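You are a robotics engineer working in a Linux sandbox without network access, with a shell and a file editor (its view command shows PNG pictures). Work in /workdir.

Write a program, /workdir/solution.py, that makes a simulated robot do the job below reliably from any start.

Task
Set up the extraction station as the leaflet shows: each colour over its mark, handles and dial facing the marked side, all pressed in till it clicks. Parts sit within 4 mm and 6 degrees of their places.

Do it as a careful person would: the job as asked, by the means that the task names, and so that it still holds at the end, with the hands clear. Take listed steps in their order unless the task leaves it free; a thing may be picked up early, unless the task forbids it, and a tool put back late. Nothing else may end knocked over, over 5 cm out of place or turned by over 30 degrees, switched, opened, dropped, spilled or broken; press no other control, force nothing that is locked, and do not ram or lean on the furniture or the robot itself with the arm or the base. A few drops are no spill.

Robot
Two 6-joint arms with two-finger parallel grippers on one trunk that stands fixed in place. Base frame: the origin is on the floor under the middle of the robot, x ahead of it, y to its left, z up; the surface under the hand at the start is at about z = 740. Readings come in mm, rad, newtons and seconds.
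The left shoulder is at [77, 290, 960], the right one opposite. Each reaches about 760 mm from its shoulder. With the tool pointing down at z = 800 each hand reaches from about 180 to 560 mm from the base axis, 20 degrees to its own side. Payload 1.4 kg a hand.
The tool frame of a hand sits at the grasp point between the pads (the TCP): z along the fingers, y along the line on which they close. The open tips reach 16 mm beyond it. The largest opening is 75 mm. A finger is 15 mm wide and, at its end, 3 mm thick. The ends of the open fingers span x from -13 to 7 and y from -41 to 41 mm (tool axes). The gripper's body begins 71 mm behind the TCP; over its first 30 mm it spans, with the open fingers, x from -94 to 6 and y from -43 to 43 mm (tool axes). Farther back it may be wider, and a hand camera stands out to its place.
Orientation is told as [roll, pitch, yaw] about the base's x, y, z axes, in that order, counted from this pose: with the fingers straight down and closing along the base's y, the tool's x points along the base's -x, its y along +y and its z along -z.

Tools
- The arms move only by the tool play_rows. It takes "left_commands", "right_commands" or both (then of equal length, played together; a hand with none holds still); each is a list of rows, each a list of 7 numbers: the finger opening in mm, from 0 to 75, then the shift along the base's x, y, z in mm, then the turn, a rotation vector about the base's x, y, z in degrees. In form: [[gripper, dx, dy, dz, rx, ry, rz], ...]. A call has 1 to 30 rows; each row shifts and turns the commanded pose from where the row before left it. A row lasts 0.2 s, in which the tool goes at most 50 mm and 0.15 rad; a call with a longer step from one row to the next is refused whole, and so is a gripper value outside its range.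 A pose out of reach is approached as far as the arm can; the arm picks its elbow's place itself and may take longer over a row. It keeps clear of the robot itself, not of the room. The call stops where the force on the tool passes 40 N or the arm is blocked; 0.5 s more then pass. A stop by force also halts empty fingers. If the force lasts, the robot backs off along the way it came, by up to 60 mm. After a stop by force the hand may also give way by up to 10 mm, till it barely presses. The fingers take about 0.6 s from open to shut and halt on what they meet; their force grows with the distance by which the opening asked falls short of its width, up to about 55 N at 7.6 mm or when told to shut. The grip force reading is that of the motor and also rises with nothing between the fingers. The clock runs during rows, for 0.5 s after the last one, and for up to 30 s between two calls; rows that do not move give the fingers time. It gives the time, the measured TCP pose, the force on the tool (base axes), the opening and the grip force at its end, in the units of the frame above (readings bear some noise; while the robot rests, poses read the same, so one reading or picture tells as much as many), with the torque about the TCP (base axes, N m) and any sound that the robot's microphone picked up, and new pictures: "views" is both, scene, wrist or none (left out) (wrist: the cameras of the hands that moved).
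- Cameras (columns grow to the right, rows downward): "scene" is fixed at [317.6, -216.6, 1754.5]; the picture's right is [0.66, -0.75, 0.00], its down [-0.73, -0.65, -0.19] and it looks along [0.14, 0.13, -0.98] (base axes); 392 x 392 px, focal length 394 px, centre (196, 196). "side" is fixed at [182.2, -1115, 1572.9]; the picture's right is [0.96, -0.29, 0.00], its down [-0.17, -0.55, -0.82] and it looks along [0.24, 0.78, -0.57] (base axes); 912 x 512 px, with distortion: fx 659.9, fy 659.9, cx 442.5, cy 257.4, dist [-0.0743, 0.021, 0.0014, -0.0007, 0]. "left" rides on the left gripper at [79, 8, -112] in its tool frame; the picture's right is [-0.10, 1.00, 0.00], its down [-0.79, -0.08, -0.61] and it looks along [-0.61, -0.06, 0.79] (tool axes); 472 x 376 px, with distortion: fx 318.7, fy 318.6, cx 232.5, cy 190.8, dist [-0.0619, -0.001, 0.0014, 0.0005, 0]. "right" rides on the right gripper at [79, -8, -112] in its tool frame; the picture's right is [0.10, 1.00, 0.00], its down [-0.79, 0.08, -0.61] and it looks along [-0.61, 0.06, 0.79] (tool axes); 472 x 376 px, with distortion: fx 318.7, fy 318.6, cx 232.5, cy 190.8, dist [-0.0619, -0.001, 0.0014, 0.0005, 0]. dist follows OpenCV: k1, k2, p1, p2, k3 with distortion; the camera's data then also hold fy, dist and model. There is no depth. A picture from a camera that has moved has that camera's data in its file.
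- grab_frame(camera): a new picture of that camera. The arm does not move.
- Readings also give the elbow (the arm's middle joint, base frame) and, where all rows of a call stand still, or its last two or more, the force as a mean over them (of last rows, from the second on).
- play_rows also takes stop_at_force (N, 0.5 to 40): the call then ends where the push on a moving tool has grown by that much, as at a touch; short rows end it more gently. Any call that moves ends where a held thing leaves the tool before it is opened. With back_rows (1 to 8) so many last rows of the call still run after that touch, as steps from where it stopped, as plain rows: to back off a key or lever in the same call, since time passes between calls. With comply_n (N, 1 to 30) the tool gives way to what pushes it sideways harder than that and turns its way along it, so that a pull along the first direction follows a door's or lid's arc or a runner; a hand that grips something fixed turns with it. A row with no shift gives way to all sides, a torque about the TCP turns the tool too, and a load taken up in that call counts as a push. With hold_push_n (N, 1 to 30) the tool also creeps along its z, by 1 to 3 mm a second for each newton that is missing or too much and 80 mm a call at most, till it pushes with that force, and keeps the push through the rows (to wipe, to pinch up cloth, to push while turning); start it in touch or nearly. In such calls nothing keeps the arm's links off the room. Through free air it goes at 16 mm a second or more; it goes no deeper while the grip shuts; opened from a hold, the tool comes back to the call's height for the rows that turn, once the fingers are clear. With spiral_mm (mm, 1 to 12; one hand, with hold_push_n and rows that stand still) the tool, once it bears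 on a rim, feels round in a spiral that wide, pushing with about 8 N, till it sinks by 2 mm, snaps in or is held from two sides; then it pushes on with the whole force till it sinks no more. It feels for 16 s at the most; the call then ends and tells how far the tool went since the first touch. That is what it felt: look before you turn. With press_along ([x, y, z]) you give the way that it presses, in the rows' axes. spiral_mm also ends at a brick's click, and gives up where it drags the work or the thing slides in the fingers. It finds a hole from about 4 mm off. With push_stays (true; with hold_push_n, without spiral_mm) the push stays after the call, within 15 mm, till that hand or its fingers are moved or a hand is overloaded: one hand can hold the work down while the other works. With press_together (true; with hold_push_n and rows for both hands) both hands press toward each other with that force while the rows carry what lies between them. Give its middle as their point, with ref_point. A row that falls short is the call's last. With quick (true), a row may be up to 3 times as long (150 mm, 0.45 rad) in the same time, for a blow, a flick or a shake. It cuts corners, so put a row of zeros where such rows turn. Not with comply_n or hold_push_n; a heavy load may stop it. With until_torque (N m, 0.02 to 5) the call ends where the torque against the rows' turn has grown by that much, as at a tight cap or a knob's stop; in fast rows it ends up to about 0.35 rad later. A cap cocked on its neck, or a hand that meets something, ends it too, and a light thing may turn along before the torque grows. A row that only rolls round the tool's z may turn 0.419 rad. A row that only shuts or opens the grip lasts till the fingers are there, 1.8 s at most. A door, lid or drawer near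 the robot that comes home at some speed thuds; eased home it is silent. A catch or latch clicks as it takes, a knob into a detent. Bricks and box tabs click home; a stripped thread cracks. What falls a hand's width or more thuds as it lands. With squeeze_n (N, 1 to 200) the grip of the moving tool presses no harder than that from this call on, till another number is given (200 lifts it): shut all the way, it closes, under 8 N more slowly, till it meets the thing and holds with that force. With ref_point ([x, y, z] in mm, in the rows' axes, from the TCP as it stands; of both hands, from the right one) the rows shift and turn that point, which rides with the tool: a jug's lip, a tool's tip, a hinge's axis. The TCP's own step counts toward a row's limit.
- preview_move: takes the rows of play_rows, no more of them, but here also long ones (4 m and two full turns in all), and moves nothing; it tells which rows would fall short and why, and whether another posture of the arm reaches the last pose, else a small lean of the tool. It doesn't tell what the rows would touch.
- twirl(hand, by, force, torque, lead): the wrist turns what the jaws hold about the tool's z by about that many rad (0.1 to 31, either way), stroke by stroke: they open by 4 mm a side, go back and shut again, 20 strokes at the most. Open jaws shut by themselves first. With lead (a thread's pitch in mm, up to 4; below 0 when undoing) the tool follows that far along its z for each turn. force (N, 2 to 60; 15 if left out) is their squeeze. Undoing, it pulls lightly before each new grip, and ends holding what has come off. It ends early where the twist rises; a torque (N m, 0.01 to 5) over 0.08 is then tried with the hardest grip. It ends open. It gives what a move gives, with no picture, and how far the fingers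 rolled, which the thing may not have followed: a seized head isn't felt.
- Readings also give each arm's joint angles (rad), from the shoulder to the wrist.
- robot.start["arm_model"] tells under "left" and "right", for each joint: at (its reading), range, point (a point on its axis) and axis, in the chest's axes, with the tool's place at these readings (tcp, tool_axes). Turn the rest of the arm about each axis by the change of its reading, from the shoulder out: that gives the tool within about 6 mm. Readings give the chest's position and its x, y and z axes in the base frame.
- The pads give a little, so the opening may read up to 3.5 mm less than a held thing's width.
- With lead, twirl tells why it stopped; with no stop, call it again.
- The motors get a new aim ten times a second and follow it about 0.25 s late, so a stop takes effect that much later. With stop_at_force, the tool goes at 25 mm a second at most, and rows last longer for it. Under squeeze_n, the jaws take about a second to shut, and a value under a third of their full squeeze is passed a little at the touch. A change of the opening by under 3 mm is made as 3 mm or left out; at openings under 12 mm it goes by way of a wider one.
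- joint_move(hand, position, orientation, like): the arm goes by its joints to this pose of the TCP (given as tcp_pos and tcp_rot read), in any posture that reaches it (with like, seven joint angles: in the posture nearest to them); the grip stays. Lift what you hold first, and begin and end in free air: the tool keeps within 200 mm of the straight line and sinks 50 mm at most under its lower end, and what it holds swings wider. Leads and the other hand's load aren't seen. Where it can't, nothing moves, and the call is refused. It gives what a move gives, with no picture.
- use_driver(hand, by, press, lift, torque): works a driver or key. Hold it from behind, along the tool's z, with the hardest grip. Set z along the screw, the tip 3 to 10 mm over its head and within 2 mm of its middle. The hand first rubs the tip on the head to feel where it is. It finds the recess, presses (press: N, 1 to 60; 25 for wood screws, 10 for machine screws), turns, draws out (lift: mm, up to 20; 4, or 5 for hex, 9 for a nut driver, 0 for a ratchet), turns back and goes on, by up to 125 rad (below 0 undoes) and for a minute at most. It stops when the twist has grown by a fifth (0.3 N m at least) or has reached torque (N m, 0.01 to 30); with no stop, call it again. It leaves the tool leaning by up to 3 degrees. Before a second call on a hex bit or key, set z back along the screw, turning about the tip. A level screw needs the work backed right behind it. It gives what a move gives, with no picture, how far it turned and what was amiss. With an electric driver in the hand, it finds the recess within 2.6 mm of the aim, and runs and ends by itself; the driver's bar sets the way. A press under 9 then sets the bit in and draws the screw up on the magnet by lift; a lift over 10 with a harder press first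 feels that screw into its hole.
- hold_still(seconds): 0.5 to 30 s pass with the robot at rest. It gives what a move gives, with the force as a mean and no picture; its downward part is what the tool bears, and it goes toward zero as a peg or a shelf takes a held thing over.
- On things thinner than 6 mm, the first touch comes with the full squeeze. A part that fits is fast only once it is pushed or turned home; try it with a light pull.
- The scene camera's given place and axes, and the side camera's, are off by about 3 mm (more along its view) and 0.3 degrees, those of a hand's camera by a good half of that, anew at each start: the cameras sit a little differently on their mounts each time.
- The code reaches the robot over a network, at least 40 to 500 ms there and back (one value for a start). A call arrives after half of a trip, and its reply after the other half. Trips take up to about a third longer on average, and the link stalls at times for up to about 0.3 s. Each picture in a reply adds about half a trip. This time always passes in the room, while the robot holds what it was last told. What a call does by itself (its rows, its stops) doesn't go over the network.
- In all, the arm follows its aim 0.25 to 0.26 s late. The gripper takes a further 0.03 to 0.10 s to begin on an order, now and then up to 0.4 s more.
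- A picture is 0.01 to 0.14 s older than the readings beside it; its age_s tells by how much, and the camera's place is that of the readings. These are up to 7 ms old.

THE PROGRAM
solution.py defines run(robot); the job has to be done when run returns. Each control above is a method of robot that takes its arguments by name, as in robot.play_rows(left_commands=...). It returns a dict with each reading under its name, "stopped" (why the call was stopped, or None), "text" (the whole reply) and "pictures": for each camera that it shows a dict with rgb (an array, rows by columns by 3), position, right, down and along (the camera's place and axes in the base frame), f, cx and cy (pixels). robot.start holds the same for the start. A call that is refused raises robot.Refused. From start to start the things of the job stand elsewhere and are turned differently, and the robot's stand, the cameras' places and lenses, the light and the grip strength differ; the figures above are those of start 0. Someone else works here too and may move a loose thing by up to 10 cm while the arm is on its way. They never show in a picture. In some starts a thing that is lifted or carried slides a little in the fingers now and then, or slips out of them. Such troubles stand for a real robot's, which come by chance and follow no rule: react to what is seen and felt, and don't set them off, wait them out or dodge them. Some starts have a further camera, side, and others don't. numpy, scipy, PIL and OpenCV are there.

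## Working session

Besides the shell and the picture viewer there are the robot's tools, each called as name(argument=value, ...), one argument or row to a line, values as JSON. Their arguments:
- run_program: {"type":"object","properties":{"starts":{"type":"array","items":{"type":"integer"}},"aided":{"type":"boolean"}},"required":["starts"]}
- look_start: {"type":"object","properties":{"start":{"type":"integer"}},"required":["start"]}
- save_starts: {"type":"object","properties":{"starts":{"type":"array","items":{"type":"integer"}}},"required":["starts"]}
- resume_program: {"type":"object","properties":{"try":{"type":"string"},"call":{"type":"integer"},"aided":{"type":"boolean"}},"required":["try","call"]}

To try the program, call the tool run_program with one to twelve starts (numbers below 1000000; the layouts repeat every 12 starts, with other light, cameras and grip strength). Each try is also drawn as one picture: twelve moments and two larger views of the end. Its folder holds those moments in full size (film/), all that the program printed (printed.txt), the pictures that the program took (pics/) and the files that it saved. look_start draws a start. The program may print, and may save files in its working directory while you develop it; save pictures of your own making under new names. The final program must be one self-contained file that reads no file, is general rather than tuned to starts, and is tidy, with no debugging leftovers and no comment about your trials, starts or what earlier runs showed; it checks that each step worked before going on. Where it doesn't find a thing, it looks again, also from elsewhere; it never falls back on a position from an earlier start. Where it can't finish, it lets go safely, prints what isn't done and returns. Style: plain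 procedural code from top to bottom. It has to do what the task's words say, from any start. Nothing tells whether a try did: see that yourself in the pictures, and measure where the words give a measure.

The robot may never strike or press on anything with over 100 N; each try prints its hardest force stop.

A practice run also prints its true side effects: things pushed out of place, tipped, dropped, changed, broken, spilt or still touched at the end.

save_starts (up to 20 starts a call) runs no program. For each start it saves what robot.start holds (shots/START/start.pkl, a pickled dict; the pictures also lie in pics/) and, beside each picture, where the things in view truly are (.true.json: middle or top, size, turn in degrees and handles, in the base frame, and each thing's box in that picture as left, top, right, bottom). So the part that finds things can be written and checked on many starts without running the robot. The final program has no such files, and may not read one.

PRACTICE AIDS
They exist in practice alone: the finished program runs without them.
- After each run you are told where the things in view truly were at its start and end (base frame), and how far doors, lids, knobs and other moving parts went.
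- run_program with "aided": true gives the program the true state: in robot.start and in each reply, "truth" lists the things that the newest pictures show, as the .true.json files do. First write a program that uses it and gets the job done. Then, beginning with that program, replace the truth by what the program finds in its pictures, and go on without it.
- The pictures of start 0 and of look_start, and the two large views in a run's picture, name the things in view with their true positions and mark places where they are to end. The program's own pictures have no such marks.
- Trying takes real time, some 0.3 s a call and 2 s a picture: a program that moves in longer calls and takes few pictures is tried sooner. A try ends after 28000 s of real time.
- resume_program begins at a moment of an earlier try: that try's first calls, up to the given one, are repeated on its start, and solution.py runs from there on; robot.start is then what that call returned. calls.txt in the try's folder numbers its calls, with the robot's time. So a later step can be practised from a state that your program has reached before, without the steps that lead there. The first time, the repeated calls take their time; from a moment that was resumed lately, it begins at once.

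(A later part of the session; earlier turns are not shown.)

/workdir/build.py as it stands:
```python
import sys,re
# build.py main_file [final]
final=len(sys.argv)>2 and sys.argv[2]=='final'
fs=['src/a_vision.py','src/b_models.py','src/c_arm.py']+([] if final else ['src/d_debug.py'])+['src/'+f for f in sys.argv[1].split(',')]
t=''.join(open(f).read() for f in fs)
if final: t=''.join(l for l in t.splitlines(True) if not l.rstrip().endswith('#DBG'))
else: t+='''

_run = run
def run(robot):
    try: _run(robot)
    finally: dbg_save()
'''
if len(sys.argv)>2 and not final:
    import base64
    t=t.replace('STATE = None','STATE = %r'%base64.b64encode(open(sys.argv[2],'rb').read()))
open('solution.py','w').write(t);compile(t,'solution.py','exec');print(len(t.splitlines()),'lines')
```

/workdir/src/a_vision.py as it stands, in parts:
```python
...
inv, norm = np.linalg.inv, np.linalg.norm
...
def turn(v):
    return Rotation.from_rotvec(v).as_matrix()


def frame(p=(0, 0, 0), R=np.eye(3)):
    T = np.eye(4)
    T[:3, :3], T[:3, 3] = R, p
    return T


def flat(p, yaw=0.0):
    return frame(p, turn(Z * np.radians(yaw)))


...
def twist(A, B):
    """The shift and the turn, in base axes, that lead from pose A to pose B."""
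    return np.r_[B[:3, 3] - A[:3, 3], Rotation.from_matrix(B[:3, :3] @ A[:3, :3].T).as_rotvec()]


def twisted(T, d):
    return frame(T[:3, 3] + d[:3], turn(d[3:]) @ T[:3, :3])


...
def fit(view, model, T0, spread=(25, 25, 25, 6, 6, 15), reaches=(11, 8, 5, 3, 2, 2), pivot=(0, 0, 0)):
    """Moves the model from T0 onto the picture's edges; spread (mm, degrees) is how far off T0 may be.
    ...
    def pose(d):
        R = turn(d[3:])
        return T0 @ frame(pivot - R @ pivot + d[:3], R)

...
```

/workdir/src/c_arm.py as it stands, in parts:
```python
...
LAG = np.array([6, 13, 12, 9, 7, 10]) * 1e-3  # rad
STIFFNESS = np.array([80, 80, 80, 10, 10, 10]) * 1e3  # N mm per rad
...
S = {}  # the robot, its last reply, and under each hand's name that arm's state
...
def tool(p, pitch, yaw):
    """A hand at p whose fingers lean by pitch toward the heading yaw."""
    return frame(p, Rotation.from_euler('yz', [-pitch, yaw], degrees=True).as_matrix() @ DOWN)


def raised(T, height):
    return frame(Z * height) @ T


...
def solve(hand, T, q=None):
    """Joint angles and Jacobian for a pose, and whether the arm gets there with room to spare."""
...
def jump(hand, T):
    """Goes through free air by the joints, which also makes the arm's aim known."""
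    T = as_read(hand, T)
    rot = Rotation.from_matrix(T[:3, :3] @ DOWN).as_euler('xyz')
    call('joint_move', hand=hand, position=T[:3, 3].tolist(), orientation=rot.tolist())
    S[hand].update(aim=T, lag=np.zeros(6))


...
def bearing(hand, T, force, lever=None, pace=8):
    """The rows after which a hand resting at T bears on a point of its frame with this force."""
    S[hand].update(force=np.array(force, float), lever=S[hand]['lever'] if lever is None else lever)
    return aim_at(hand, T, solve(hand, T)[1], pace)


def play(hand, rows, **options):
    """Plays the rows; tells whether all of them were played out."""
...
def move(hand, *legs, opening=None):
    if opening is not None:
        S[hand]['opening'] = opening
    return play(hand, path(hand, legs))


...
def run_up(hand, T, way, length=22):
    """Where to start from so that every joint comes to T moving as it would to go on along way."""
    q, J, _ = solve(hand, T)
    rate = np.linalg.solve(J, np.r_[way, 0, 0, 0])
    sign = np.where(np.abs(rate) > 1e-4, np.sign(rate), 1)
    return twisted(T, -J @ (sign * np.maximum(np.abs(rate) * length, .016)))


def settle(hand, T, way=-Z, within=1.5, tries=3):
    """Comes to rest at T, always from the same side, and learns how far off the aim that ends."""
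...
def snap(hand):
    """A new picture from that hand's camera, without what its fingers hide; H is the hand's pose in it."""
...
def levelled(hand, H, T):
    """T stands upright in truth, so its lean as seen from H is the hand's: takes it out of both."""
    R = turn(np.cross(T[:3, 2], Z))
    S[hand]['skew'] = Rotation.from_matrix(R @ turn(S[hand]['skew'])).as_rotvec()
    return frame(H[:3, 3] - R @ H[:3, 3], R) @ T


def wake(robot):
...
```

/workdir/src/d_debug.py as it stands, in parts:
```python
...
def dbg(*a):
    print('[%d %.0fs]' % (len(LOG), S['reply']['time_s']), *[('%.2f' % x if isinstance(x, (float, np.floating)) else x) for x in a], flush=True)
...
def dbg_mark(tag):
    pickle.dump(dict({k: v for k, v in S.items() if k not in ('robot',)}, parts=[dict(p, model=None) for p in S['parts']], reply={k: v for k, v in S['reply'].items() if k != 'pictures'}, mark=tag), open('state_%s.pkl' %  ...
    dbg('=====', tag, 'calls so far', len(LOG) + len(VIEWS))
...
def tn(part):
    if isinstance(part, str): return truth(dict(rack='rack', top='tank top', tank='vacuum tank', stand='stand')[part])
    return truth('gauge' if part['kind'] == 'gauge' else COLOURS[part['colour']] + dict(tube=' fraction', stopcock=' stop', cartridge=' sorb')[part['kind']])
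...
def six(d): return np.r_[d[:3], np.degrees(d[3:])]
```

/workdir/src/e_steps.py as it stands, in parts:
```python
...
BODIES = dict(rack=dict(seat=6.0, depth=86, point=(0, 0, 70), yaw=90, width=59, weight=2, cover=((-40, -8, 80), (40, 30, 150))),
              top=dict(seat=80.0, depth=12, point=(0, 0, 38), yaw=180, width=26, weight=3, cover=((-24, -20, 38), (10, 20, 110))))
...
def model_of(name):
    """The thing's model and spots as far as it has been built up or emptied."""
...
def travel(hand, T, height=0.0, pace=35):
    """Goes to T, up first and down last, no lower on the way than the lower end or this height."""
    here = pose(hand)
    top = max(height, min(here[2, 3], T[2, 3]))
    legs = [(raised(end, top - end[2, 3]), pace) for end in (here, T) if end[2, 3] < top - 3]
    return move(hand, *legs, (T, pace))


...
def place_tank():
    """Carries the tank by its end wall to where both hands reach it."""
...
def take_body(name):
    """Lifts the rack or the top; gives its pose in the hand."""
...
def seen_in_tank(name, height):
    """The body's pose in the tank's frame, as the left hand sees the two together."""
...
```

View /workdir/v/a.png

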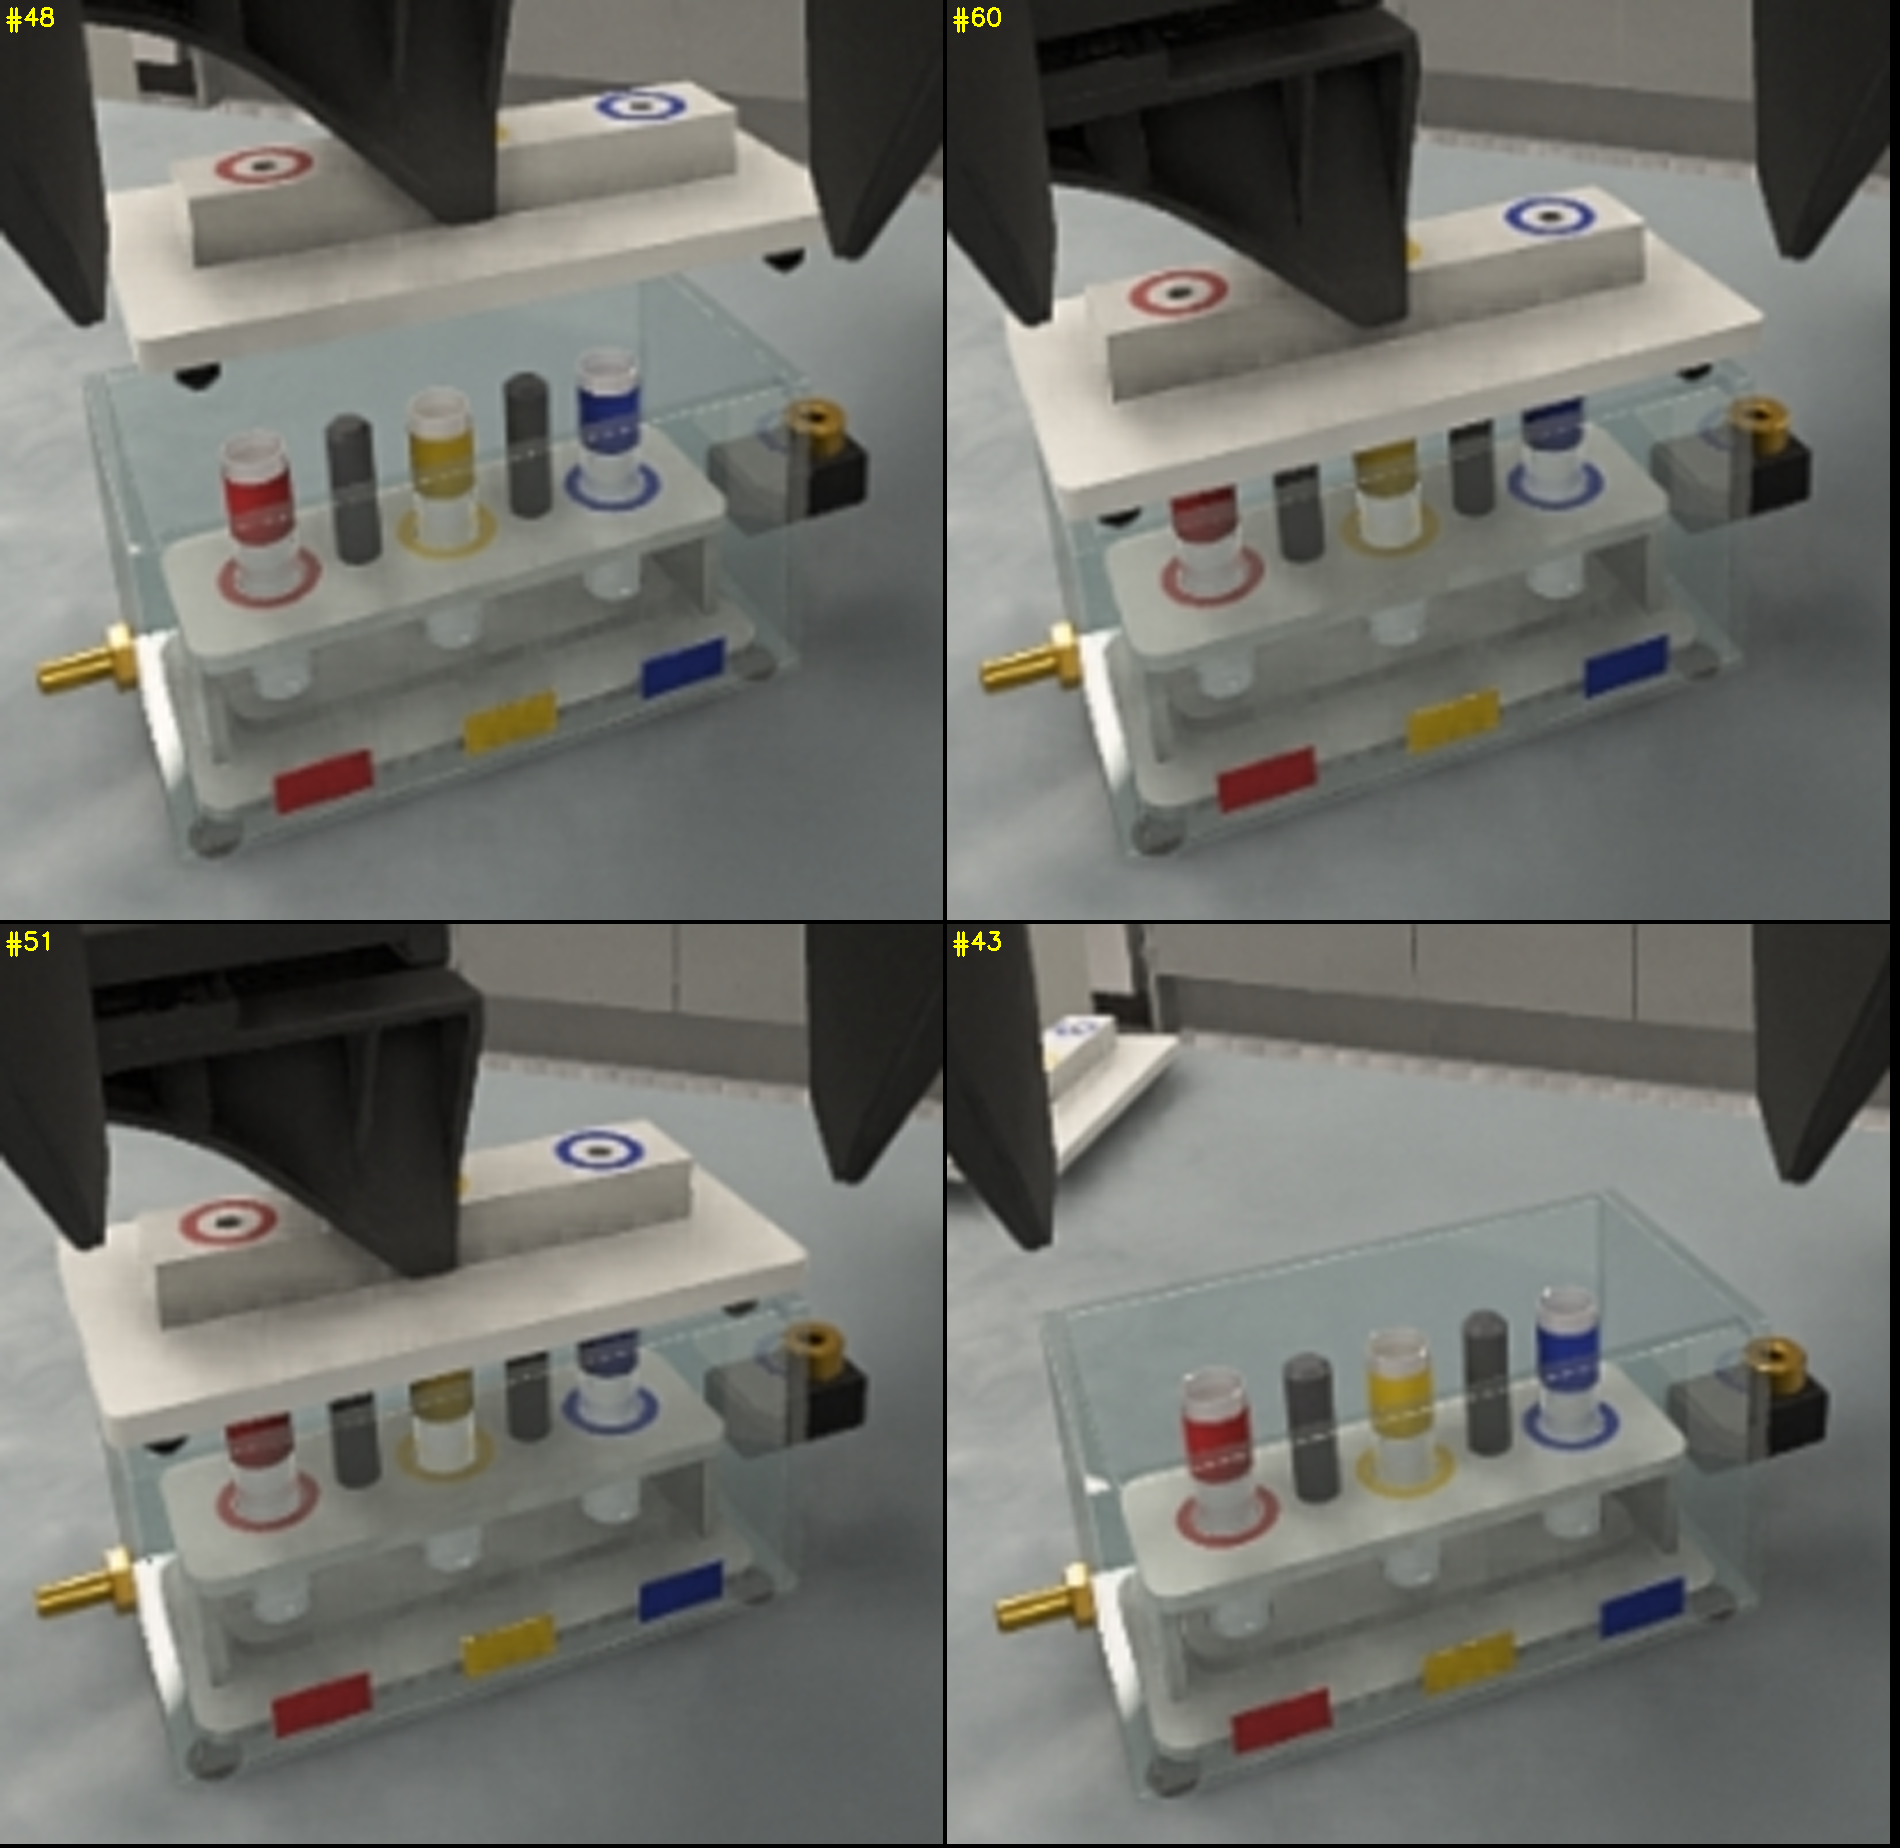

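```bash
cd /workdir; awk '/===== cartridge0/{f=1} f' runs/016_start0/printed.txt | grep -v "see #\|settle\|follow" | head -24 | cut -c1-330
cat > src/x_probe.py <<'E'

def push_aim(hand, T, F):
    q, J, ok = solve(hand, T)
    w = np.r_[0, 0, -F, 0, 0, 0]
    rate = np.linalg.solve(J, np.r_[0, 0, -1, 0, 0, 0])
    return twisted(T, J @ (np.sign(rate) * LAG + J.T @ w / STIFFNESS)), ok

def run(robot):
    wake(robot)
    jump('right', tool((300, -380, 960), 0, 0))
    jump('left', tool((330, -60, 930), 20, -45))
    res = []
    for yaw in (-45, -30, -15):
        for pitch in (15, 25, 35):
            for y in (-120, -170, -220, -270):
                last, rows, xs = S['left']['aim'], [], []
                for x in range(380, 190, -20):
                    A, ok = push_aim('left', tool((x, y, 828), pitch, yaw), 24)
                    if not ok: continue
                    d = twist(last, A); last = A
                    rows.append([40.0, *d[:3].tolist(), *np.degrees(d[3:]).tolist()]); xs.append(x)
                if rows:
                    r = robot.preview_move(left_commands=rows)
                    print(yaw, pitch, y, xs, r['text'][:420].replace('\n', ' | '))
E
python3 - <<'E'
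fs=['src/a_vision.py','src/b_models.py','src/c_arm.py','src/d_debug.py','src/x_probe.py']
open('/workdir/solution.py','w').write(''.join(open('/workdir/'+f).read() for f in fs))
E
```

```text
[193 386s] ===== cartridge0 calls so far 272
[194 389s] approach stand pitch 30.00 off [-0.4 -5.8 -4.8 -1.3 -1.4 -1.5]
[195 390s] approach stand pitch 30.00 off [ 0.  -4.6  4.9 -0.6 -0.6 -0. ]
[196 392s]   at grasp [-0.2  0.2 -3.4]
[197 394s] part grip gauge 38.90 [([589.0, 86.0, 789.0], -98.0, 2)]
[197 394s]   held [-0.2 -1.3  1.7  0.7 -1.8 -0.1] middle -0.10 -0.65
[200 403s]   hover off [  0.2  -3.8 -20.8  -0.5   0.    0. ]
[201 405s]   hover off [-2.3 -2.6  0.2 -0.3  0.  -0.5]
[202 407s]   hover off [-0.8 -0.7  0.  -0.1  0.1 -0.4]
[203 410s]   down [-0.4  0.4  3.1 -0.1  0.1 -0.3] [([240.0, -188.0, 816.0], -133.0, 1)]
[204 412s]   push 5 [-0.3  1.2  0.6  0.5 -0.5 -0.1] [([240.0, -188.0, 815.0], -133.0, 1)] [([310.0, -110.0, 786.0], -132.0, 0)] [-0.6, 2.1, 7.0]
[205 413s]    ! None ["left hand out of reach, approached as far as the arm can: row 2 (row 2: the arm would meet the robot's body; short by 6.0 mm and 0.017 rad)"]
[205 413s]   push 10 [-0.2  1.3  0.2  0.6 -0.5 -0.2] [([240.0, -188.0, 815.0], -133.0, 1)] [([310.0, -110.0, 786.0], -132.0, 0)] [-1.7, 5.2, 7.2]
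[206 413s]    ! None ["left hand out of reach, approached as far as the arm can: row 1 (row 1: the arm would meet the robot's body; short by 7.0 mm and 0.017 rad)"]
[206 413s]   push 13 [-0.2  1.3  0.2  0.6 -0.5 -0.2] [([240.0, -188.0, 815.0], -133.0, 1)] [([310.0, -110.0, 786.0], -132.0, 0)] [-1.4, 4.8, 6.5]
[207 414s]    ! None ["left hand out of reach, approached as far as the arm can: row 1 (row 1: the arm would meet the robot's body; short by 8.0 mm and 0.017 rad)"]
[207 414s]   push 16 [-0.2  1.3  0.2  0.6 -0.5 -0.2] [([240.0, -188.0, 815.0], -133.0, 1)] [([310.0, -110.0, 786.0], -132.0, 0)] [-2.3, 4.5, 7.4]
[208 415s]    ! None ["left hand out of reach, approached as far as the arm can: row 1 (row 1: the arm would meet the robot's body; short by 8.0 mm and 0.017 rad)"]
[208 415s]   push 19 [-0.1  1.3  0.2  0.6 -0.5 -0.1] [([240.0, -188.0, 815.0], -133.0, 1)] [([310.0, -110.0, 786.0], -132.0, 0)] [-2.3, 4.8, 6.9]
[209 416s]    ! None ["left hand out of reach, approached as far as the arm can: row 1 (row 1: the arm would meet the robot's body; short by 8.0 mm and 0.017 rad)"]
[209 416s]   push 22 [-0.1  1.2  0.2  0.6 -0.5 -0.1] [([240.0, -188.0, 815.0], -133.0, 1)] [([310.0, -110.0, 786.0], -132.0, 0)] [-1.6, 4.7, 6.9]
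[210 417s]    ! None ["left hand out of reach, approached as far as the arm can: row 1 (row 1: the arm would meet the robot's body; short by 8.0 mm and 0.017 rad)"]
[210 417s]   push 26 [-0.1  1.2  0.2  0.6 -0.5 -0.1] [([240.0, -188.0, 815.0], -133.0, 1)] [([310.0, -110.0, 786.0], -132.0, 0)] [-1.2, 4.3, 7.4]
[211 417s]    ! None ["left hand out of reach, approached as far as the arm can: row 1 (row 1: the arm would meet the robot's body; short by 7.0 mm and 0.017 rad)"]
```

run_program(
  starts=[0],
  aided=true,
)

```text
start 0: the program ran to its end; ended at 9 s after 28 calls; force stops 0; side effects: none; picture: runs/017_start0/film.png
truly, at the start (base frame, mm): vacuum tank middle [514.0, -146.0, 786.0], turned -114.0 degrees; collecting rack middle [426.0, -401.0, 780.0], turned -84.0 degrees; tank top middle [576.0, -376.0, 758.0], turned -93.0 degrees; red fraction tube middle [546.0, 90.0, 789.0], turned -96.0 degrees; yellow fraction tube middle [541.0, 46.0, 789.0], turned -96.0 degrees; blue fraction tube middle [551.0, 133.0, 789.0], turned -96.0 degrees; vacuum gauge middle [589.0, 85.0, 788.0], turned -96.0 degrees; red stopcock middle [449.0, 56.0, 775.0], turned -96.0 degrees; red sorbent cartridge middle [497.0, 51.0, 777.0], turned -96.0 degrees; yellow stopcock middle [459.0, 144.0, 775.0], turned -96.0 degrees; yellow sorbent cartridge middle [502.0, 95.0, 777.0], turned -96.0 degrees; blue stopcock middle [454.0, 100.0, 775.0], turned -96.0 degrees; blue sorbent cartridge middle [507.0, 138.0, 777.0], turned -96.0 degrees; knurled ring nut middle [440.0, 219.0, 765.0], turned -90.0 degrees; stator middle [430.0, 297.0, 751.0], turned -90.0 degrees; cartridge stand middle [524.0, 92.0, 753.0], turned -96.0 degrees
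truly, at the end (base frame, mm): vacuum tank middle [514.0, -146.0, 786.0], turned -114.0 degrees; collecting rack middle [426.0, -401.0, 780.0], turned -84.0 degrees; tank top middle [576.0, -376.0, 758.0], turned -93.0 degrees; red fraction tube middle [546.0, 90.0, 789.0], turned -96.0 degrees; yellow fraction tube middle [541.0, 46.0, 789.0], turned -96.0 degrees; blue fraction tube middle [551.0, 133.0, 789.0], turned -96.0 degrees; vacuum gauge middle [589.0, 85.0, 788.0], turned -96.0 degrees; red stopcock middle [449.0, 56.0, 775.0], turned -96.0 degrees; red sorbent cartridge middle [497.0, 51.0, 777.0], turned -96.0 degrees; yellow stopcock middle [459.0, 144.0, 775.0], turned -96.0 degrees; yellow sorbent cartridge middle [502.0, 95.0, 777.0], turned -96.0 degrees; blue stopcock middle [454.0, 100.0, 775.0], turned -96.0 degrees; blue sorbent cartridge middle [507.0, 138.0, 777.0], turned -96.0 degrees; cartridge stand middle [524.0, 92.0, 753.0], turned -96.0 degrees; knurled ring nut middle [440.0, 219.0, 765.0], turned -90.0 degrees; stator middle [430.0, 297.0, 751.0], turned -90.0 degrees
340, 320, 300, 280, 260, 240, 220, 200] left hand would fall short: row 1, 6, 7, 8, 9, 10 (row 1: the arm can't take that pose from this posture; short by 12.0 mm and 0.017 rad; no clear posture reaches the last pose from here)
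-30 35 -270 [220, 200] left hand would fall short: row 1, 2 (row 1: the arm would meet the robot's body; short by 125.0 mm and 0.122 rad; no clear posture reaches the last pose from here; it does with the tool turned by [-0.401, 0.314, -0.122] rad about the base axes)
-15 15 -120 [380, 360, 340, 320, 300, 280, 260, 240, 220, 200] left hand would fall short: row 5, 6, 7, 8, 9, 10 (row 5: the arm would meet the robot's body; short by 6.0 mm and 0.0 rad; no clear posture reaches the last pose from here; it does with the tool turned by [-0.262, 0.454, 0.035] rad about the base axes)
-15 15 -170 [300, 280, 260, 240, 220, 200] left hand would fall short: row 1, 2, 3, 4, 5, 6 (row 1: the arm would meet the robot's body; short by 12.0 mm and 0.035 rad; no clear posture reaches the last pose from here)
-15 25 -120 [380, 360, 340, 320, 300, 280, 260, 240, 220, 200] left hand would fall short: row 4, 5, 6, 7, 8, 9, 10 (row 4: the arm would meet the robot's body; short by 12.0 mm and 0.0 rad; no clear posture reaches the last pose from here; it does with the tool turned by [0.157, 0.489, 0.105] rad about the base axes)
-15 25 -170 [360, 340, 320, 300, 280, 260, 240, 220, 200] left hand would fall short: row 3, 4, 5, 6, 7, 8, 9 (row 3: the arm would meet the robot's body; short by 8.0 mm and 0.017 rad; no clear posture reaches the last pose from here)
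-15 25 -220 [240, 220, 200] left hand would fall short: row 1, 2, 3 (row 1: the arm would meet the robot's body; short by 77.0 mm and 0.157 rad; no clear posture reaches the last pose from here)
-15 35 -120 [380, 360, 340, 320, 300, 280, 260, 240, 220, 200] left hand would fall short: row 3, 4, 5, 6, 7, 8, 9, 10 (row 3: the arm would meet the robot's body; short by 11.0 mm and 0.017 rad; no clear posture reaches the last pose from here)
-15 35 -170 [380, 360, 340, 320, 300, 280, 260, 240, 220, 200] left hand would fall short: row 4, 5, 6, 7, 8, 9, 10 (row 4: the arm would meet the robot's body; short by 20.0 mm and 0.017 rad; no clear posture reaches the last pose from here)
-15 35 -220 [320, 300, 280, 260, 240, 220, 200] left hand would fall short: row 1, 2, 3, 4, 5, 6, 7 (row 1: the arm would meet the robot's body; short by 67.0 mm and 0.122 rad; no clear posture reaches the last pose from here)
```

```bash
cd /workdir; cut -c1-190 runs/017_start0/printed.txt | sed 's/left hand would fall short/SHORT/; s/the arm would meet the robot.s body/BODY/'
```

```text
-45 15 -120 [380, 360, 340, 320, 300, 280, 260, 240, 220, 200] SHORT: row 7, 8, 9, 10 (row 7: BODY; short by 9.0 mm and 0.0 rad; no clear 
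-45 15 -170 [320, 300, 280, 260, 240, 220, 200] SHORT: row 4, 5, 6, 7 (row 4: BODY; short by 5.0 mm and 0.0 rad; no clear posture reaches 
-45 25 -120 [380, 360, 340, 320, 300, 280, 260, 240, 220, 200] SHORT: row 6, 7, 8, 9, 10 (row 6: BODY; short by 6.0 mm and 0.017 rad; no c
-45 25 -170 [380, 360, 340, 320, 300, 280, 260, 240, 220, 200] SHORT: row 7, 8, 9, 10 (row 7: BODY; short by 29.0 mm and 0.0 rad; no clear
-45 25 -220 [300, 280, 260, 240, 220, 200] SHORT: row 3, 4, 5, 6 (row 3: BODY; short by 17.0 mm and 0.035 rad; no clear posture reaches th
-45 35 -120 [380, 360, 340, 320, 300, 280, 260, 240, 220, 200] SHORT: row 5, 6, 7, 8, 9, 10 (row 5: BODY; short by 4.0 mm and 0.0 rad; no 
-45 35 -170 [380, 360, 340, 320, 300, 280, 260, 240, 220, 200] SHORT: row 6, 7, 8, 9, 10 (row 6: BODY; short by 17.0 mm and 0.035 rad; no 
-45 35 -220 [380, 360, 340, 320, 300, 280, 260, 240, 220, 200] SHORT: row 1, 6, 7, 8, 9, 10 (row 1: the arm can't take that pose from this posture; short by 3.0 mm and 0
-45 35 -270 [280, 260, 240, 220, 200] SHORT: row 1, 2, 3, 4, 5 (row 1: BODY; short by 63.0 mm and 0.052 rad; no clear posture reaches the 
-30 15 -120 [380, 360, 340, 320, 300, 280, 260, 240, 220, 200] SHORT: row 6, 7, 8, 9, 10 (row 6: BODY; short by 7.0 mm and 0.0 rad; no cle
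-30 15 -170 [300, 280, 260, 240, 220, 200] SHORT: row 2, 3, 4, 5, 6 (row 2: BODY; short by 9.0 mm and 0.0 rad; no clear posture reaches th
-30 25 -120 [380, 360, 340, 320, 300, 280, 260, 240, 220, 200] SHORT: row 5, 6, 7, 8, 9, 10 (row 5: BODY; short by 14.0 mm and 0.035 rad; 
-30 25 -170 [380, 360, 340, 320, 300, 280, 260, 240, 220, 200] SHORT: row 5, 6, 7, 8, 9, 10 (row 5: BODY; short by 14.0 mm and 0.0 rad; no
-30 25 -220 [280, 260, 240, 220, 200] SHORT: row 1, 2, 3, 4, 5 (row 1: BODY; short by 58.0 mm and 0.087 rad; no clear posture reaches the 
-30 35 -120 [380, 360, 340, 320, 300, 280, 260, 240, 220, 200] SHORT: row 4, 5, 6, 7, 8, 9, 10 (row 4: BODY; short by 12.0 mm and 0.017 ra
-30 35 -170 [380, 360, 340, 320, 300, 280, 260, 240, 220, 200] SHORT: row 4, 5, 6, 7, 8, 9, 10 (row 4: BODY; short by 7.0 mm and 0.0 rad; 
-30 35 -220 [380, 360, 340, 320, 300, 280, 260, 240, 220, 200] SHORT: row 1, 6, 7, 8, 9, 10 (row 1: the arm can't take that pose from this posture; short by 12.0 mm and 
-30 35 -270 [220, 200] SHORT: row 1, 2 (row 1: BODY; short by 125.0 mm and 0.122 rad; no clear posture reaches the last pose from here; it
-15 15 -120 [380, 360, 340, 320, 300, 280, 260, 240, 220, 200] SHORT: row 5, 6, 7, 8, 9, 10 (row 5: BODY; short by 6.0 mm and 0.0 rad; no 
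-15 15 -170 [300, 280, 260, 240, 220, 200] SHORT: row 1, 2, 3, 4, 5, 6 (row 1: BODY; short by 12.0 mm and 0.035 rad; no clear posture reac
-15 25 -120 [380, 360, 340, 320, 300, 280, 260, 240, 220, 200] SHORT: row 4, 5, 6, 7, 8, 9, 10 (row 4: BODY; short by 12.0 mm and 0.0 rad;
-15 25 -170 [360, 340, 320, 300, 280, 260, 240, 220, 200] SHORT: row 3, 4, 5, 6, 7, 8, 9 (row 3: BODY; short by 8.0 mm and 0.017 rad; no c
-15 25 -220 [240, 220, 200] SHORT: row 1, 2, 3 (row 1: BODY; short by 77.0 mm and 0.157 rad; no clear posture reaches the last pose from h
-15 35 -120 [380, 360, 340, 320, 300, 280, 260, 240, 220, 200] SHORT: row 3, 4, 5, 6, 7, 8, 9, 10 (row 3: BODY; short by 11.0 mm and 0.017
-15 35 -170 [380, 360, 340, 320, 300, 280, 260, 240, 220, 200] SHORT: row 4, 5, 6, 7, 8, 9, 10 (row 4: BODY; short by 20.0 mm and 0.017 ra
-15 35 -220 [320, 300, 280, 260, 240, 220, 200] SHORT: row 1, 2, 3, 4, 5, 6, 7 (row 1: BODY; short by 67.0 mm and 0.122 rad; no clear post
```

```bash
cd /workdir; cat > src/x_lid.py <<'E'

def wiggle(hand, end, push, radius, turns=3):
    S[hand]['force'] = -push * Z
    k = np.arange(1, 8 * turns + 1)
    legs = [(frame(radius * min(i / (8 * turns - 8), 1) * (turn(Z * i * np.pi / 4) @ X)) @ end, 7) for i in k]
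    return move(hand, *legs, (end, 7))

def run(robot):
    wake(robot)
    name = 'top'
    spec = BODIES[name]
    seat = frame(spec['seat'] * Z)
    place_tank()
    held = take_body(name)
    tank, gap = S['map']['tank'], spec['depth'] + 18
    goal = raised(tank @ seat @ inv(held), gap)
    travel('right', raised(goal, 15), goal[2, 3] + 15, 25)
    for _ in range(3):
        view = snap('right')
        T, share, met = fit(view, model_of(name)[0], view['H'] @ held, (6, 6, 6, 5, 5, 5), pivot=spec['point'])
        held = inv(view['H']) @ T
        settle('right', raised(tank @ seat @ inv(held), gap), tries=2)
        seen = seen_in_tank(name, spec['seat'] + gap)
        tank = levelled('right', pose('right'), pose('right') @ held @ inv(seen))
        gap = spec['depth'] + 10
    S.update(held=held, tank=tank)
    dbg_mark('lid')
    trials()

def trials():
    held, tank = S['held'], S['tank']
    seat, gap = frame(80 * Z), 22
    for method in ((0, 8), (2, 8), (-1, 6), 'spiral'):
        for dx, dy, a in ((0, 0, 0), (0, 3, 0), (3, 3, 0), (-2, 1, 0), (0, 6, 0), (0, 3, 1.5)):
            end = tank @ flat((dx, dy, 0), a) @ seat @ inv(held)
            S['right']['force'] = 3 * Z
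            move('right', (run_up('right', raised(end, gap), -Z), 25), (raised(end, gap), 7), (raised(end, gap - 15), 6), (end, 7))
            play('right', bearing('right', pose('right'), -2 * Z))
            dbg(method, (dx, dy, a), 'down', six(twist(end, pose('right'))), tn('top'))
            if method == 'spiral':
                play('right', [[0.0] * 7] * 2, hold_push_n=8, spiral_mm=6)
            else:
                wiggle('right', end, *method)
            dbg('      after', six(twist(end, pose('right'))), tn('top'), tn('tank'))
            if method == 'spiral':
                play('right', [[0.0, 0, 0, 10, 0, 0, 0]] * 8)
                jump('right', raised(end, gap + 20))
            else:
                play('right', bearing('right', pose('right'), 3 * Z))
                move('right', (raised(pose('right'), 25), 8))
E
python3 build.py e_steps.py,x_lid.py runs/016_start3/state_tube0.pkl; sed -n 120,126p runs/016_start3/calls.txt | cut -c1-150
```

```text
1183 lines
120 176.6 s play_rows
121 177.9 s play_rows
122 179.6 s play_rows
123 181.2 s play_rows
124 182.8 s play_rows
125 183.0 s grab_frame
126 186.6 s play_rows
```

resume_program(
  try="016_start3",
  call=123,
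  aided=true,
)

```text
start 3: the program ran to its end; ended at 566 s after 143 calls; force stops 0; side effects: sp lid is still touched; picture: runs/018_start3/film.png
truly, at the start (base frame, mm): vacuum tank middle [528.0, -139.0, 786.0], turned -70.0 degrees; collecting rack middle [438.0, -379.0, 780.0], turned -95.0 degrees; tank top middle [628.0, -372.0, 758.0], turned -76.0 degrees; red fraction tube middle [515.0, 99.0, 789.0], turned -85.0 degrees; yellow fraction tube middle [519.0, 55.0, 789.0], turned -85.0 degrees; blue fraction tube middle [511.0, 143.0, 789.0], turned -85.0 degrees; vacuum gauge middle [559.0, 103.0, 788.0], turned -85.0 degrees; red stopcock middle [427.0, 47.0, 775.0], turned -85.0 degrees; red sorbent cartridge middle [475.0, 51.0, 777.0], turned -85.0 degrees; yellow stopcock middle [419.0, 135.0, 775.0], turned -85.0 degrees; yellow sorbent cartridge middle [471.0, 95.0, 777.0], turned -85.0 degrees; blue stopcock middle [423.0, 91.0, 775.0], turned -85.0 degrees; blue sorbent cartridge middle [467.0, 139.0, 777.0], turned -85.0 degrees; knurled ring nut middle [440.0, 219.0, 765.0], turned -90.0 degrees; stator middle [430.0, 297.0, 751.0], turned -90.0 degrees; cartridge stand middle [493.0, 97.0, 753.0], turned -85.0 degrees
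truly, at the end (base frame, mm): vacuum tank middle [302.0, -137.0, 786.0], turned -134.0 degrees; collecting rack middle [307.0, -130.0, 786.0], turned -134.0 degrees; tank top middle [310.0, -130.0, 882.0], turned -133.0 degrees; red fraction tube middle [341.0, -96.0, 787.0], turned -133.0 degrees; yellow fraction tube middle [307.0, -130.0, 787.0], turned -133.0 degrees; blue fraction tube middle [274.0, -165.0, 787.0], turned -134.0 degrees; vacuum gauge middle [559.0, 103.0, 788.0], turned -85.0 degrees; red stopcock middle [427.0, 47.0, 775.0], turned -85.0 degrees; red sorbent cartridge middle [475.0, 51.0, 777.0], turned -85.0 degrees; yellow stopcock middle [419.0, 135.0, 775.0], turned -85.0 degrees; yellow sorbent cartridge middle [471.0, 95.0, 777.0], turned -85.0 degrees; blue stopcock middle [423.0, 91.0, 775.0], turned -85.0 degrees; blue sorbent cartridge middle [467.0, 139.0, 777.0], turned -85.0 degrees; cartridge stand middle [493.0, 97.0, 753.0], turned -85.0 degrees; knurled ring nut middle [440.0, 219.0, 765.0], turned -90.0 degrees; stator middle [430.0, 297.0, 751.0], turned -90.0 degrees
 [([308.0, -131.0, 839.0], -133.0, 0)] [([302.0, -137.0, 786.0], -134.0, 0)]
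[105 439s] spiral (0, 0, 0) down [ 3.6  2.  13.6 -0.4 -0.1 -0.1] [([309.0, -127.0, 849.0], -134.0, 1)]
[106 451s]    ! stopped in row 2 (right hand): it sank and bears again, or is held from two sides; the commanded pose is now the measured one ['the right tool went since the first touch: [-3.3, -4.5, -6.5]', 'stopped in row 2 (right hand): it sank and bears again, or is held from two sides; the commanded pose is now the measured one']
[106 451s]       after [ 0.2 -3.6  7.8 -1.2  0.4 -0.2] [([306.0, -131.0, 843.0], -134.0, 3)] [([302.0, -137.0, 786.0], -134.0, 0)]
[110 458s] spiral (0, 3, 0) down [-0.8 -1.9  7.5 -0.8  0.1 -0.1] [([307.0, -133.0, 843.0], -134.0, 3)]
[111 475s]    ! None ['the right tool went since the first touch: [1.1, -0.8, -4.8]']
[111 475s]       after [ 0.8 -5.1  1.6  2.8 -1.6 -0.3] [([308.0, -133.0, 839.0], -134.0, 1)] [([302.0, -137.0, 786.0], -134.0, 0)]
[115 482s] spiral (3, 3, 0) down [ 0.2 -0.7  9.4 -0.2  0.  -0.1] [([305.0, -134.0, 846.0], -134.0, 4)]
[116 491s]    ! stopped in row 2 (right hand): it sank and bears again, or is held from two sides; the commanded pose is now the measured one ['the right tool went since the first touch: [1.0, 2.6, -6.5]', 'stopped in row 2 (right hand): it sank and bears again, or is held from two sides; the commanded pose is now the measured one']
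[116 491s]       after [ 1.   0.9  2.7  0.8 -1.3 -0.1] [([307.0, -131.0, 839.0], -133.0, 0)] [([302.0, -137.0, 786.0], -134.0, 0)]
[120 498s] spiral (-2, 1, 0) down [ 0.6 -1.   4.1 -0.2 -0.5 -0.2] [([308.0, -130.0, 841.0], -134.0, 1)]
[121 515s]    ! None ['the right tool went since the first touch: [0.5, -1.5, -2.3]']
[121 515s]       after [ 0.3 -2.3  1.4  0.3 -1.3 -0.2] [([309.0, -131.0, 839.0], -134.0, 0)] [([302.0, -137.0, 786.0], -134.0, 0)]
[125 522s] spiral (0, 6, 0) down [-1.2  1.6  3.5  0.2 -0.2 -0.1] [([308.0, -132.0, 840.0], -134.0, 1)]
[126 539s]    ! None ['the right tool went since the first touch: [0.3, 0.0, -1.9]']
[126 539s]       after [-0.1 -0.3  0.8  2.  -1.5 -0.3] [([309.0, -131.0, 839.0], -134.0, 0)] [([302.0, -137.0, 786.0], -134.0, 0)]
[130 545s] spiral (0, 3, 1.5) down [ 1.1  1.3  5.  -0.  -0.2 -0.9] [([308.0, -130.0, 842.0], -133.0, 3)]
[131 562s]    ! None ['the right tool went since the first touch: [-0.4, -1.1, -3.5]']
[131 562s]       after [ 0.5 -0.5  0.4  1.2 -1.5 -0.8] [([308.0, -131.0, 838.0], -133.0, 0)] [([302.0, -137.0, 786.0], -134.0, 0)]
```

```bash
cd /workdir; grep "down\|after\|rel" runs/018_start3/printed.txt | cut -c1-170 | head -44
```

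```text
[11 212s] rel [ 10.8   5.1 116.8] [-0.9  0.7 -2.5] [([301.0, -139.0, 877.0], -135.0, 2)] [([302.0, -137.0, 786.0], -134.0, 0)]
[12 215s] rel [  1.8  -0.6 101.9] [ 0.1 -0.3 -0.1] [([304.0, -128.0, 862.0], -133.0, 1)] [([302.0, -137.0, 786.0], -134.0, 0)]
[13 217s] rel [ -0.3  -1.  102.8] [0.5 0.1 0. ] [([305.0, -127.0, 862.0], -133.0, 1)] [([302.0, -137.0, 786.0], -134.0, 0)]
[15 221s] (0, 8) (0, 0, 0) down [ 0.1  0.2  9.3 -0.1 -0.1  0.1] [([306.0, -128.0, 849.0], -133.0, 1)]
[16 227s]       after [ 1.  -2.1  0.1 -0.5 -0.2 -0.2] [([307.0, -131.0, 840.0], -134.0, 1)] [([302.0, -137.0, 786.0], -134.0, 0)]
[20 233s] (0, 8) (0, 3, 0) down [-1.1 -1.3  9.  -0.5 -0.  -0.2] [([307.0, -132.0, 843.0], -134.0, 3)]
[21 240s]       after [ 0.9  0.9  4.7  0.3 -0.4 -0.5] [([309.0, -131.0, 839.0], -134.0, 0)] [([302.0, -137.0, 786.0], -134.0, 0)]
[25 246s] (0, 8) (3, 3, 0) down [ 2.5  2.3  4.2  0.3 -0.6 -0.1] [([308.0, -131.0, 839.0], -134.0, 0)]
[26 252s]       after [ 3.2  2.3  3.9  0.5 -0.8 -0.5] [([309.0, -131.0, 839.0], -134.0, 0)] [([302.0, -137.0, 786.0], -134.0, 0)]
[30 258s] (0, 8) (-2, 1, 0) down [ 0.4 -0.7  6.3 -0.5  0.1 -0.3] [([308.0, -129.0, 841.0], -134.0, 1)]
[31 264s]       after [ 1.2 -1.3  5.1 -0.  -0.1 -0.4] [([309.0, -130.0, 840.0], -134.0, 1)] [([302.0, -137.0, 786.0], -134.0, 0)]
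[35 270s] (0, 8) (0, 6, 0) down [-0.7  2.8  4.7 -0.   0.  -0.4] [([309.0, -131.0, 839.0], -134.0, 0)]
[36 276s]       after [-0.2  2.3  5.   0.4  0.2 -0.4] [([309.0, -131.0, 839.0], -134.0, 1)] [([302.0, -137.0, 786.0], -134.0, 0)]
[40 282s] (0, 8) (0, 3, 1.5) down [ 0.4  1.1  4.6 -0.2 -0.  -1.1] [([308.0, -130.0, 839.0], -133.0, 0)]
[41 288s]       after [ 1.   1.1  5.6  0.4  0.2 -0.8] [([308.0, -130.0, 840.0], -133.0, 1)] [([302.0, -137.0, 786.0], -134.0, 0)]
[45 294s] (2, 8) (0, 0, 0) down [ 2.1 -0.3  4.3 -0.7 -0.2 -0.1] [([308.0, -130.0, 838.0], -134.0, 0)]
[46 300s]       after [ 2.2  0.1  4.5  0.1 -0.1 -0.3] [([308.0, -130.0, 839.0], -134.0, 0)] [([302.0, -137.0, 786.0], -134.0, 0)]
[50 307s] (2, 8) (0, 3, 0) down [ 0.4  1.2  4.2 -0.3 -0.1 -0.1] [([308.0, -130.0, 839.0], -134.0, 0)]
[51 312s]       after [ 0.9  1.   3.9  0.2  0.  -0.3] [([309.0, -131.0, 839.0], -134.0, 0)] [([302.0, -137.0, 786.0], -134.0, 0)]
[55 319s] (2, 8) (3, 3, 0) down [ 2.6  2.2  3.7 -0.1 -0.1 -0.3] [([308.0, -131.0, 839.0], -134.0, 0)]
[56 325s]       after [ 3.4  2.5  3.5  0.1 -0.3 -0.3] [([309.0, -131.0, 838.0], -134.0, 0)] [([302.0, -137.0, 786.0], -134.0, 0)]
[60 331s] (2, 8) (-2, 1, 0) down [ 1.7  1.9 14.4 -0.1 -0.1  0. ] [([310.0, -126.0, 849.0], -134.0, 1)]
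[61 337s]       after [ 2.9  1.3 10.1  0.3 -0.5  0.1] [([312.0, -126.0, 845.0], -133.0, 4)] [([302.0, -137.0, 786.0], -134.0, 0)]
[65 344s] (2, 8) (0, 6, 0) down [ 0.5 -3.4 14.5 -1.6 -0.1 -0.3] [([310.0, -137.0, 850.0], -134.0, 1)]
[66 350s]       after [ 3.1  0.2 13.3 -0.5 -0.9  0.1] [([314.0, -134.0, 849.0], -133.0, 2)] [([302.0, -137.0, 786.0], -134.0, 0)]
[70 356s] (2, 8) (0, 3, 1.5) down [ 0.5  1.2  4.  -0.5  0.5 -0.9] [([308.0, -130.0, 840.0], -133.0, 1)]
[71 362s]       after [ 1.1  0.8  3.4 -0.2 -0.  -0.9] [([309.0, -131.0, 839.0], -133.0, 0)] [([302.0, -137.0, 786.0], -134.0, 0)]
[75 368s] (-1, 6) (0, 0, 0) down [ 2.5 -0.6  3.  -0.8 -0.2 -0. ] [([308.0, -130.0, 839.0], -134.0, 0)]
[76 374s]       after [ 2.5 -1.2  3.2 -0.2  0.1 -0.1] [([308.0, -131.0, 839.0], -134.0, 0)] [([302.0, -137.0, 786.0], -134.0, 0)]
[80 380s] (-1, 6) (0, 3, 0) down [ 0.2  1.5  2.7 -0.5  0.2 -0.2] [([308.0, -130.0, 838.0], -134.0, 0)]
[81 386s]       after [ 1.4  0.5  3.1 -0.1  0.3 -0.1] [([309.0, -131.0, 839.0], -134.0, 0)] [([302.0, -137.0, 786.0], -134.0, 0)]
[85 392s] (-1, 6) (3, 3, 0) down [ 2.5  3.5  3.  -0.6  0.4 -0.5] [([308.0, -130.0, 839.0], -134.0, 0)]
[86 398s]       after [ 2.9  3.   3.  -0.   0.  -0.2] [([309.0, -131.0, 839.0], -134.0, 0)] [([302.0, -137.0, 786.0], -134.0, 0)]
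[90 404s] (-1, 6) (-2, 1, 0) down [ 2.3  2.  13.9 -0.4  0.1 -0.4] [([310.0, -126.0, 850.0], -134.0, 1)]
[91 410s]       after [ 7.3  6.6 10.3  1.2 -1.5 -0.1] [([316.0, -121.0, 846.0], -134.0, 4)] [([302.0, -137.0, 786.0], -134.0, 0)]
[95 416s] (-1, 6) (0, 6, 0) down [-1.6  0.8  2.9 -0.9  0.6 -0.6] [([308.0, -132.0, 838.0], -134.0, 0)]
[96 422s]       after [-0.7  2.5  3.7 -0.1  0.7 -0.2] [([309.0, -131.0, 839.0], -134.0, 1)] [([302.0, -137.0, 786.0], -134.0, 0)]
[100 428s] (-1, 6) (0, 3, 1.5) down [ 0.6  1.6  3.3 -1.   0.6 -1.2] [([308.0, -130.0, 839.0], -133.0, 0)]
[101 433s]       after [ 0.5  1.2  3.  -0.6  0.4 -0.7] [([308.0, -131.0, 839.0], -133.0, 0)] [([302.0, -137.0, 786.0], -134.0, 0)]
[105 439s] spiral (0, 0, 0) down [ 3.6  2.  13.6 -0.4 -0.1 -0.1] [([309.0, -127.0, 849.0], -134.0, 1)]
[106 451s]       after [ 0.2 -3.6  7.8 -1.2  0.4 -0.2] [([306.0, -131.0, 843.0], -134.0, 3)] [([302.0, -137.0, 786.0], -134.0, 0)]
[110 458s] spiral (0, 3, 0) down [-0.8 -1.9  7.5 -0.8  0.1 -0.1] [([307.0, -133.0, 843.0], -134.0, 3)]
[111 475s]       after [ 0.8 -5.1  1.6  2.8 -1.6 -0.3] [([308.0, -133.0, 839.0], -134.0, 1)] [([302.0, -137.0, 786.0], -134.0, 0)]
[115 482s] spiral (3, 3, 0) down [ 0.2 -0.7  9.4 -0.2  0.  -0.1] [([305.0, -134.0, 846.0], -134.0, 4)]
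```

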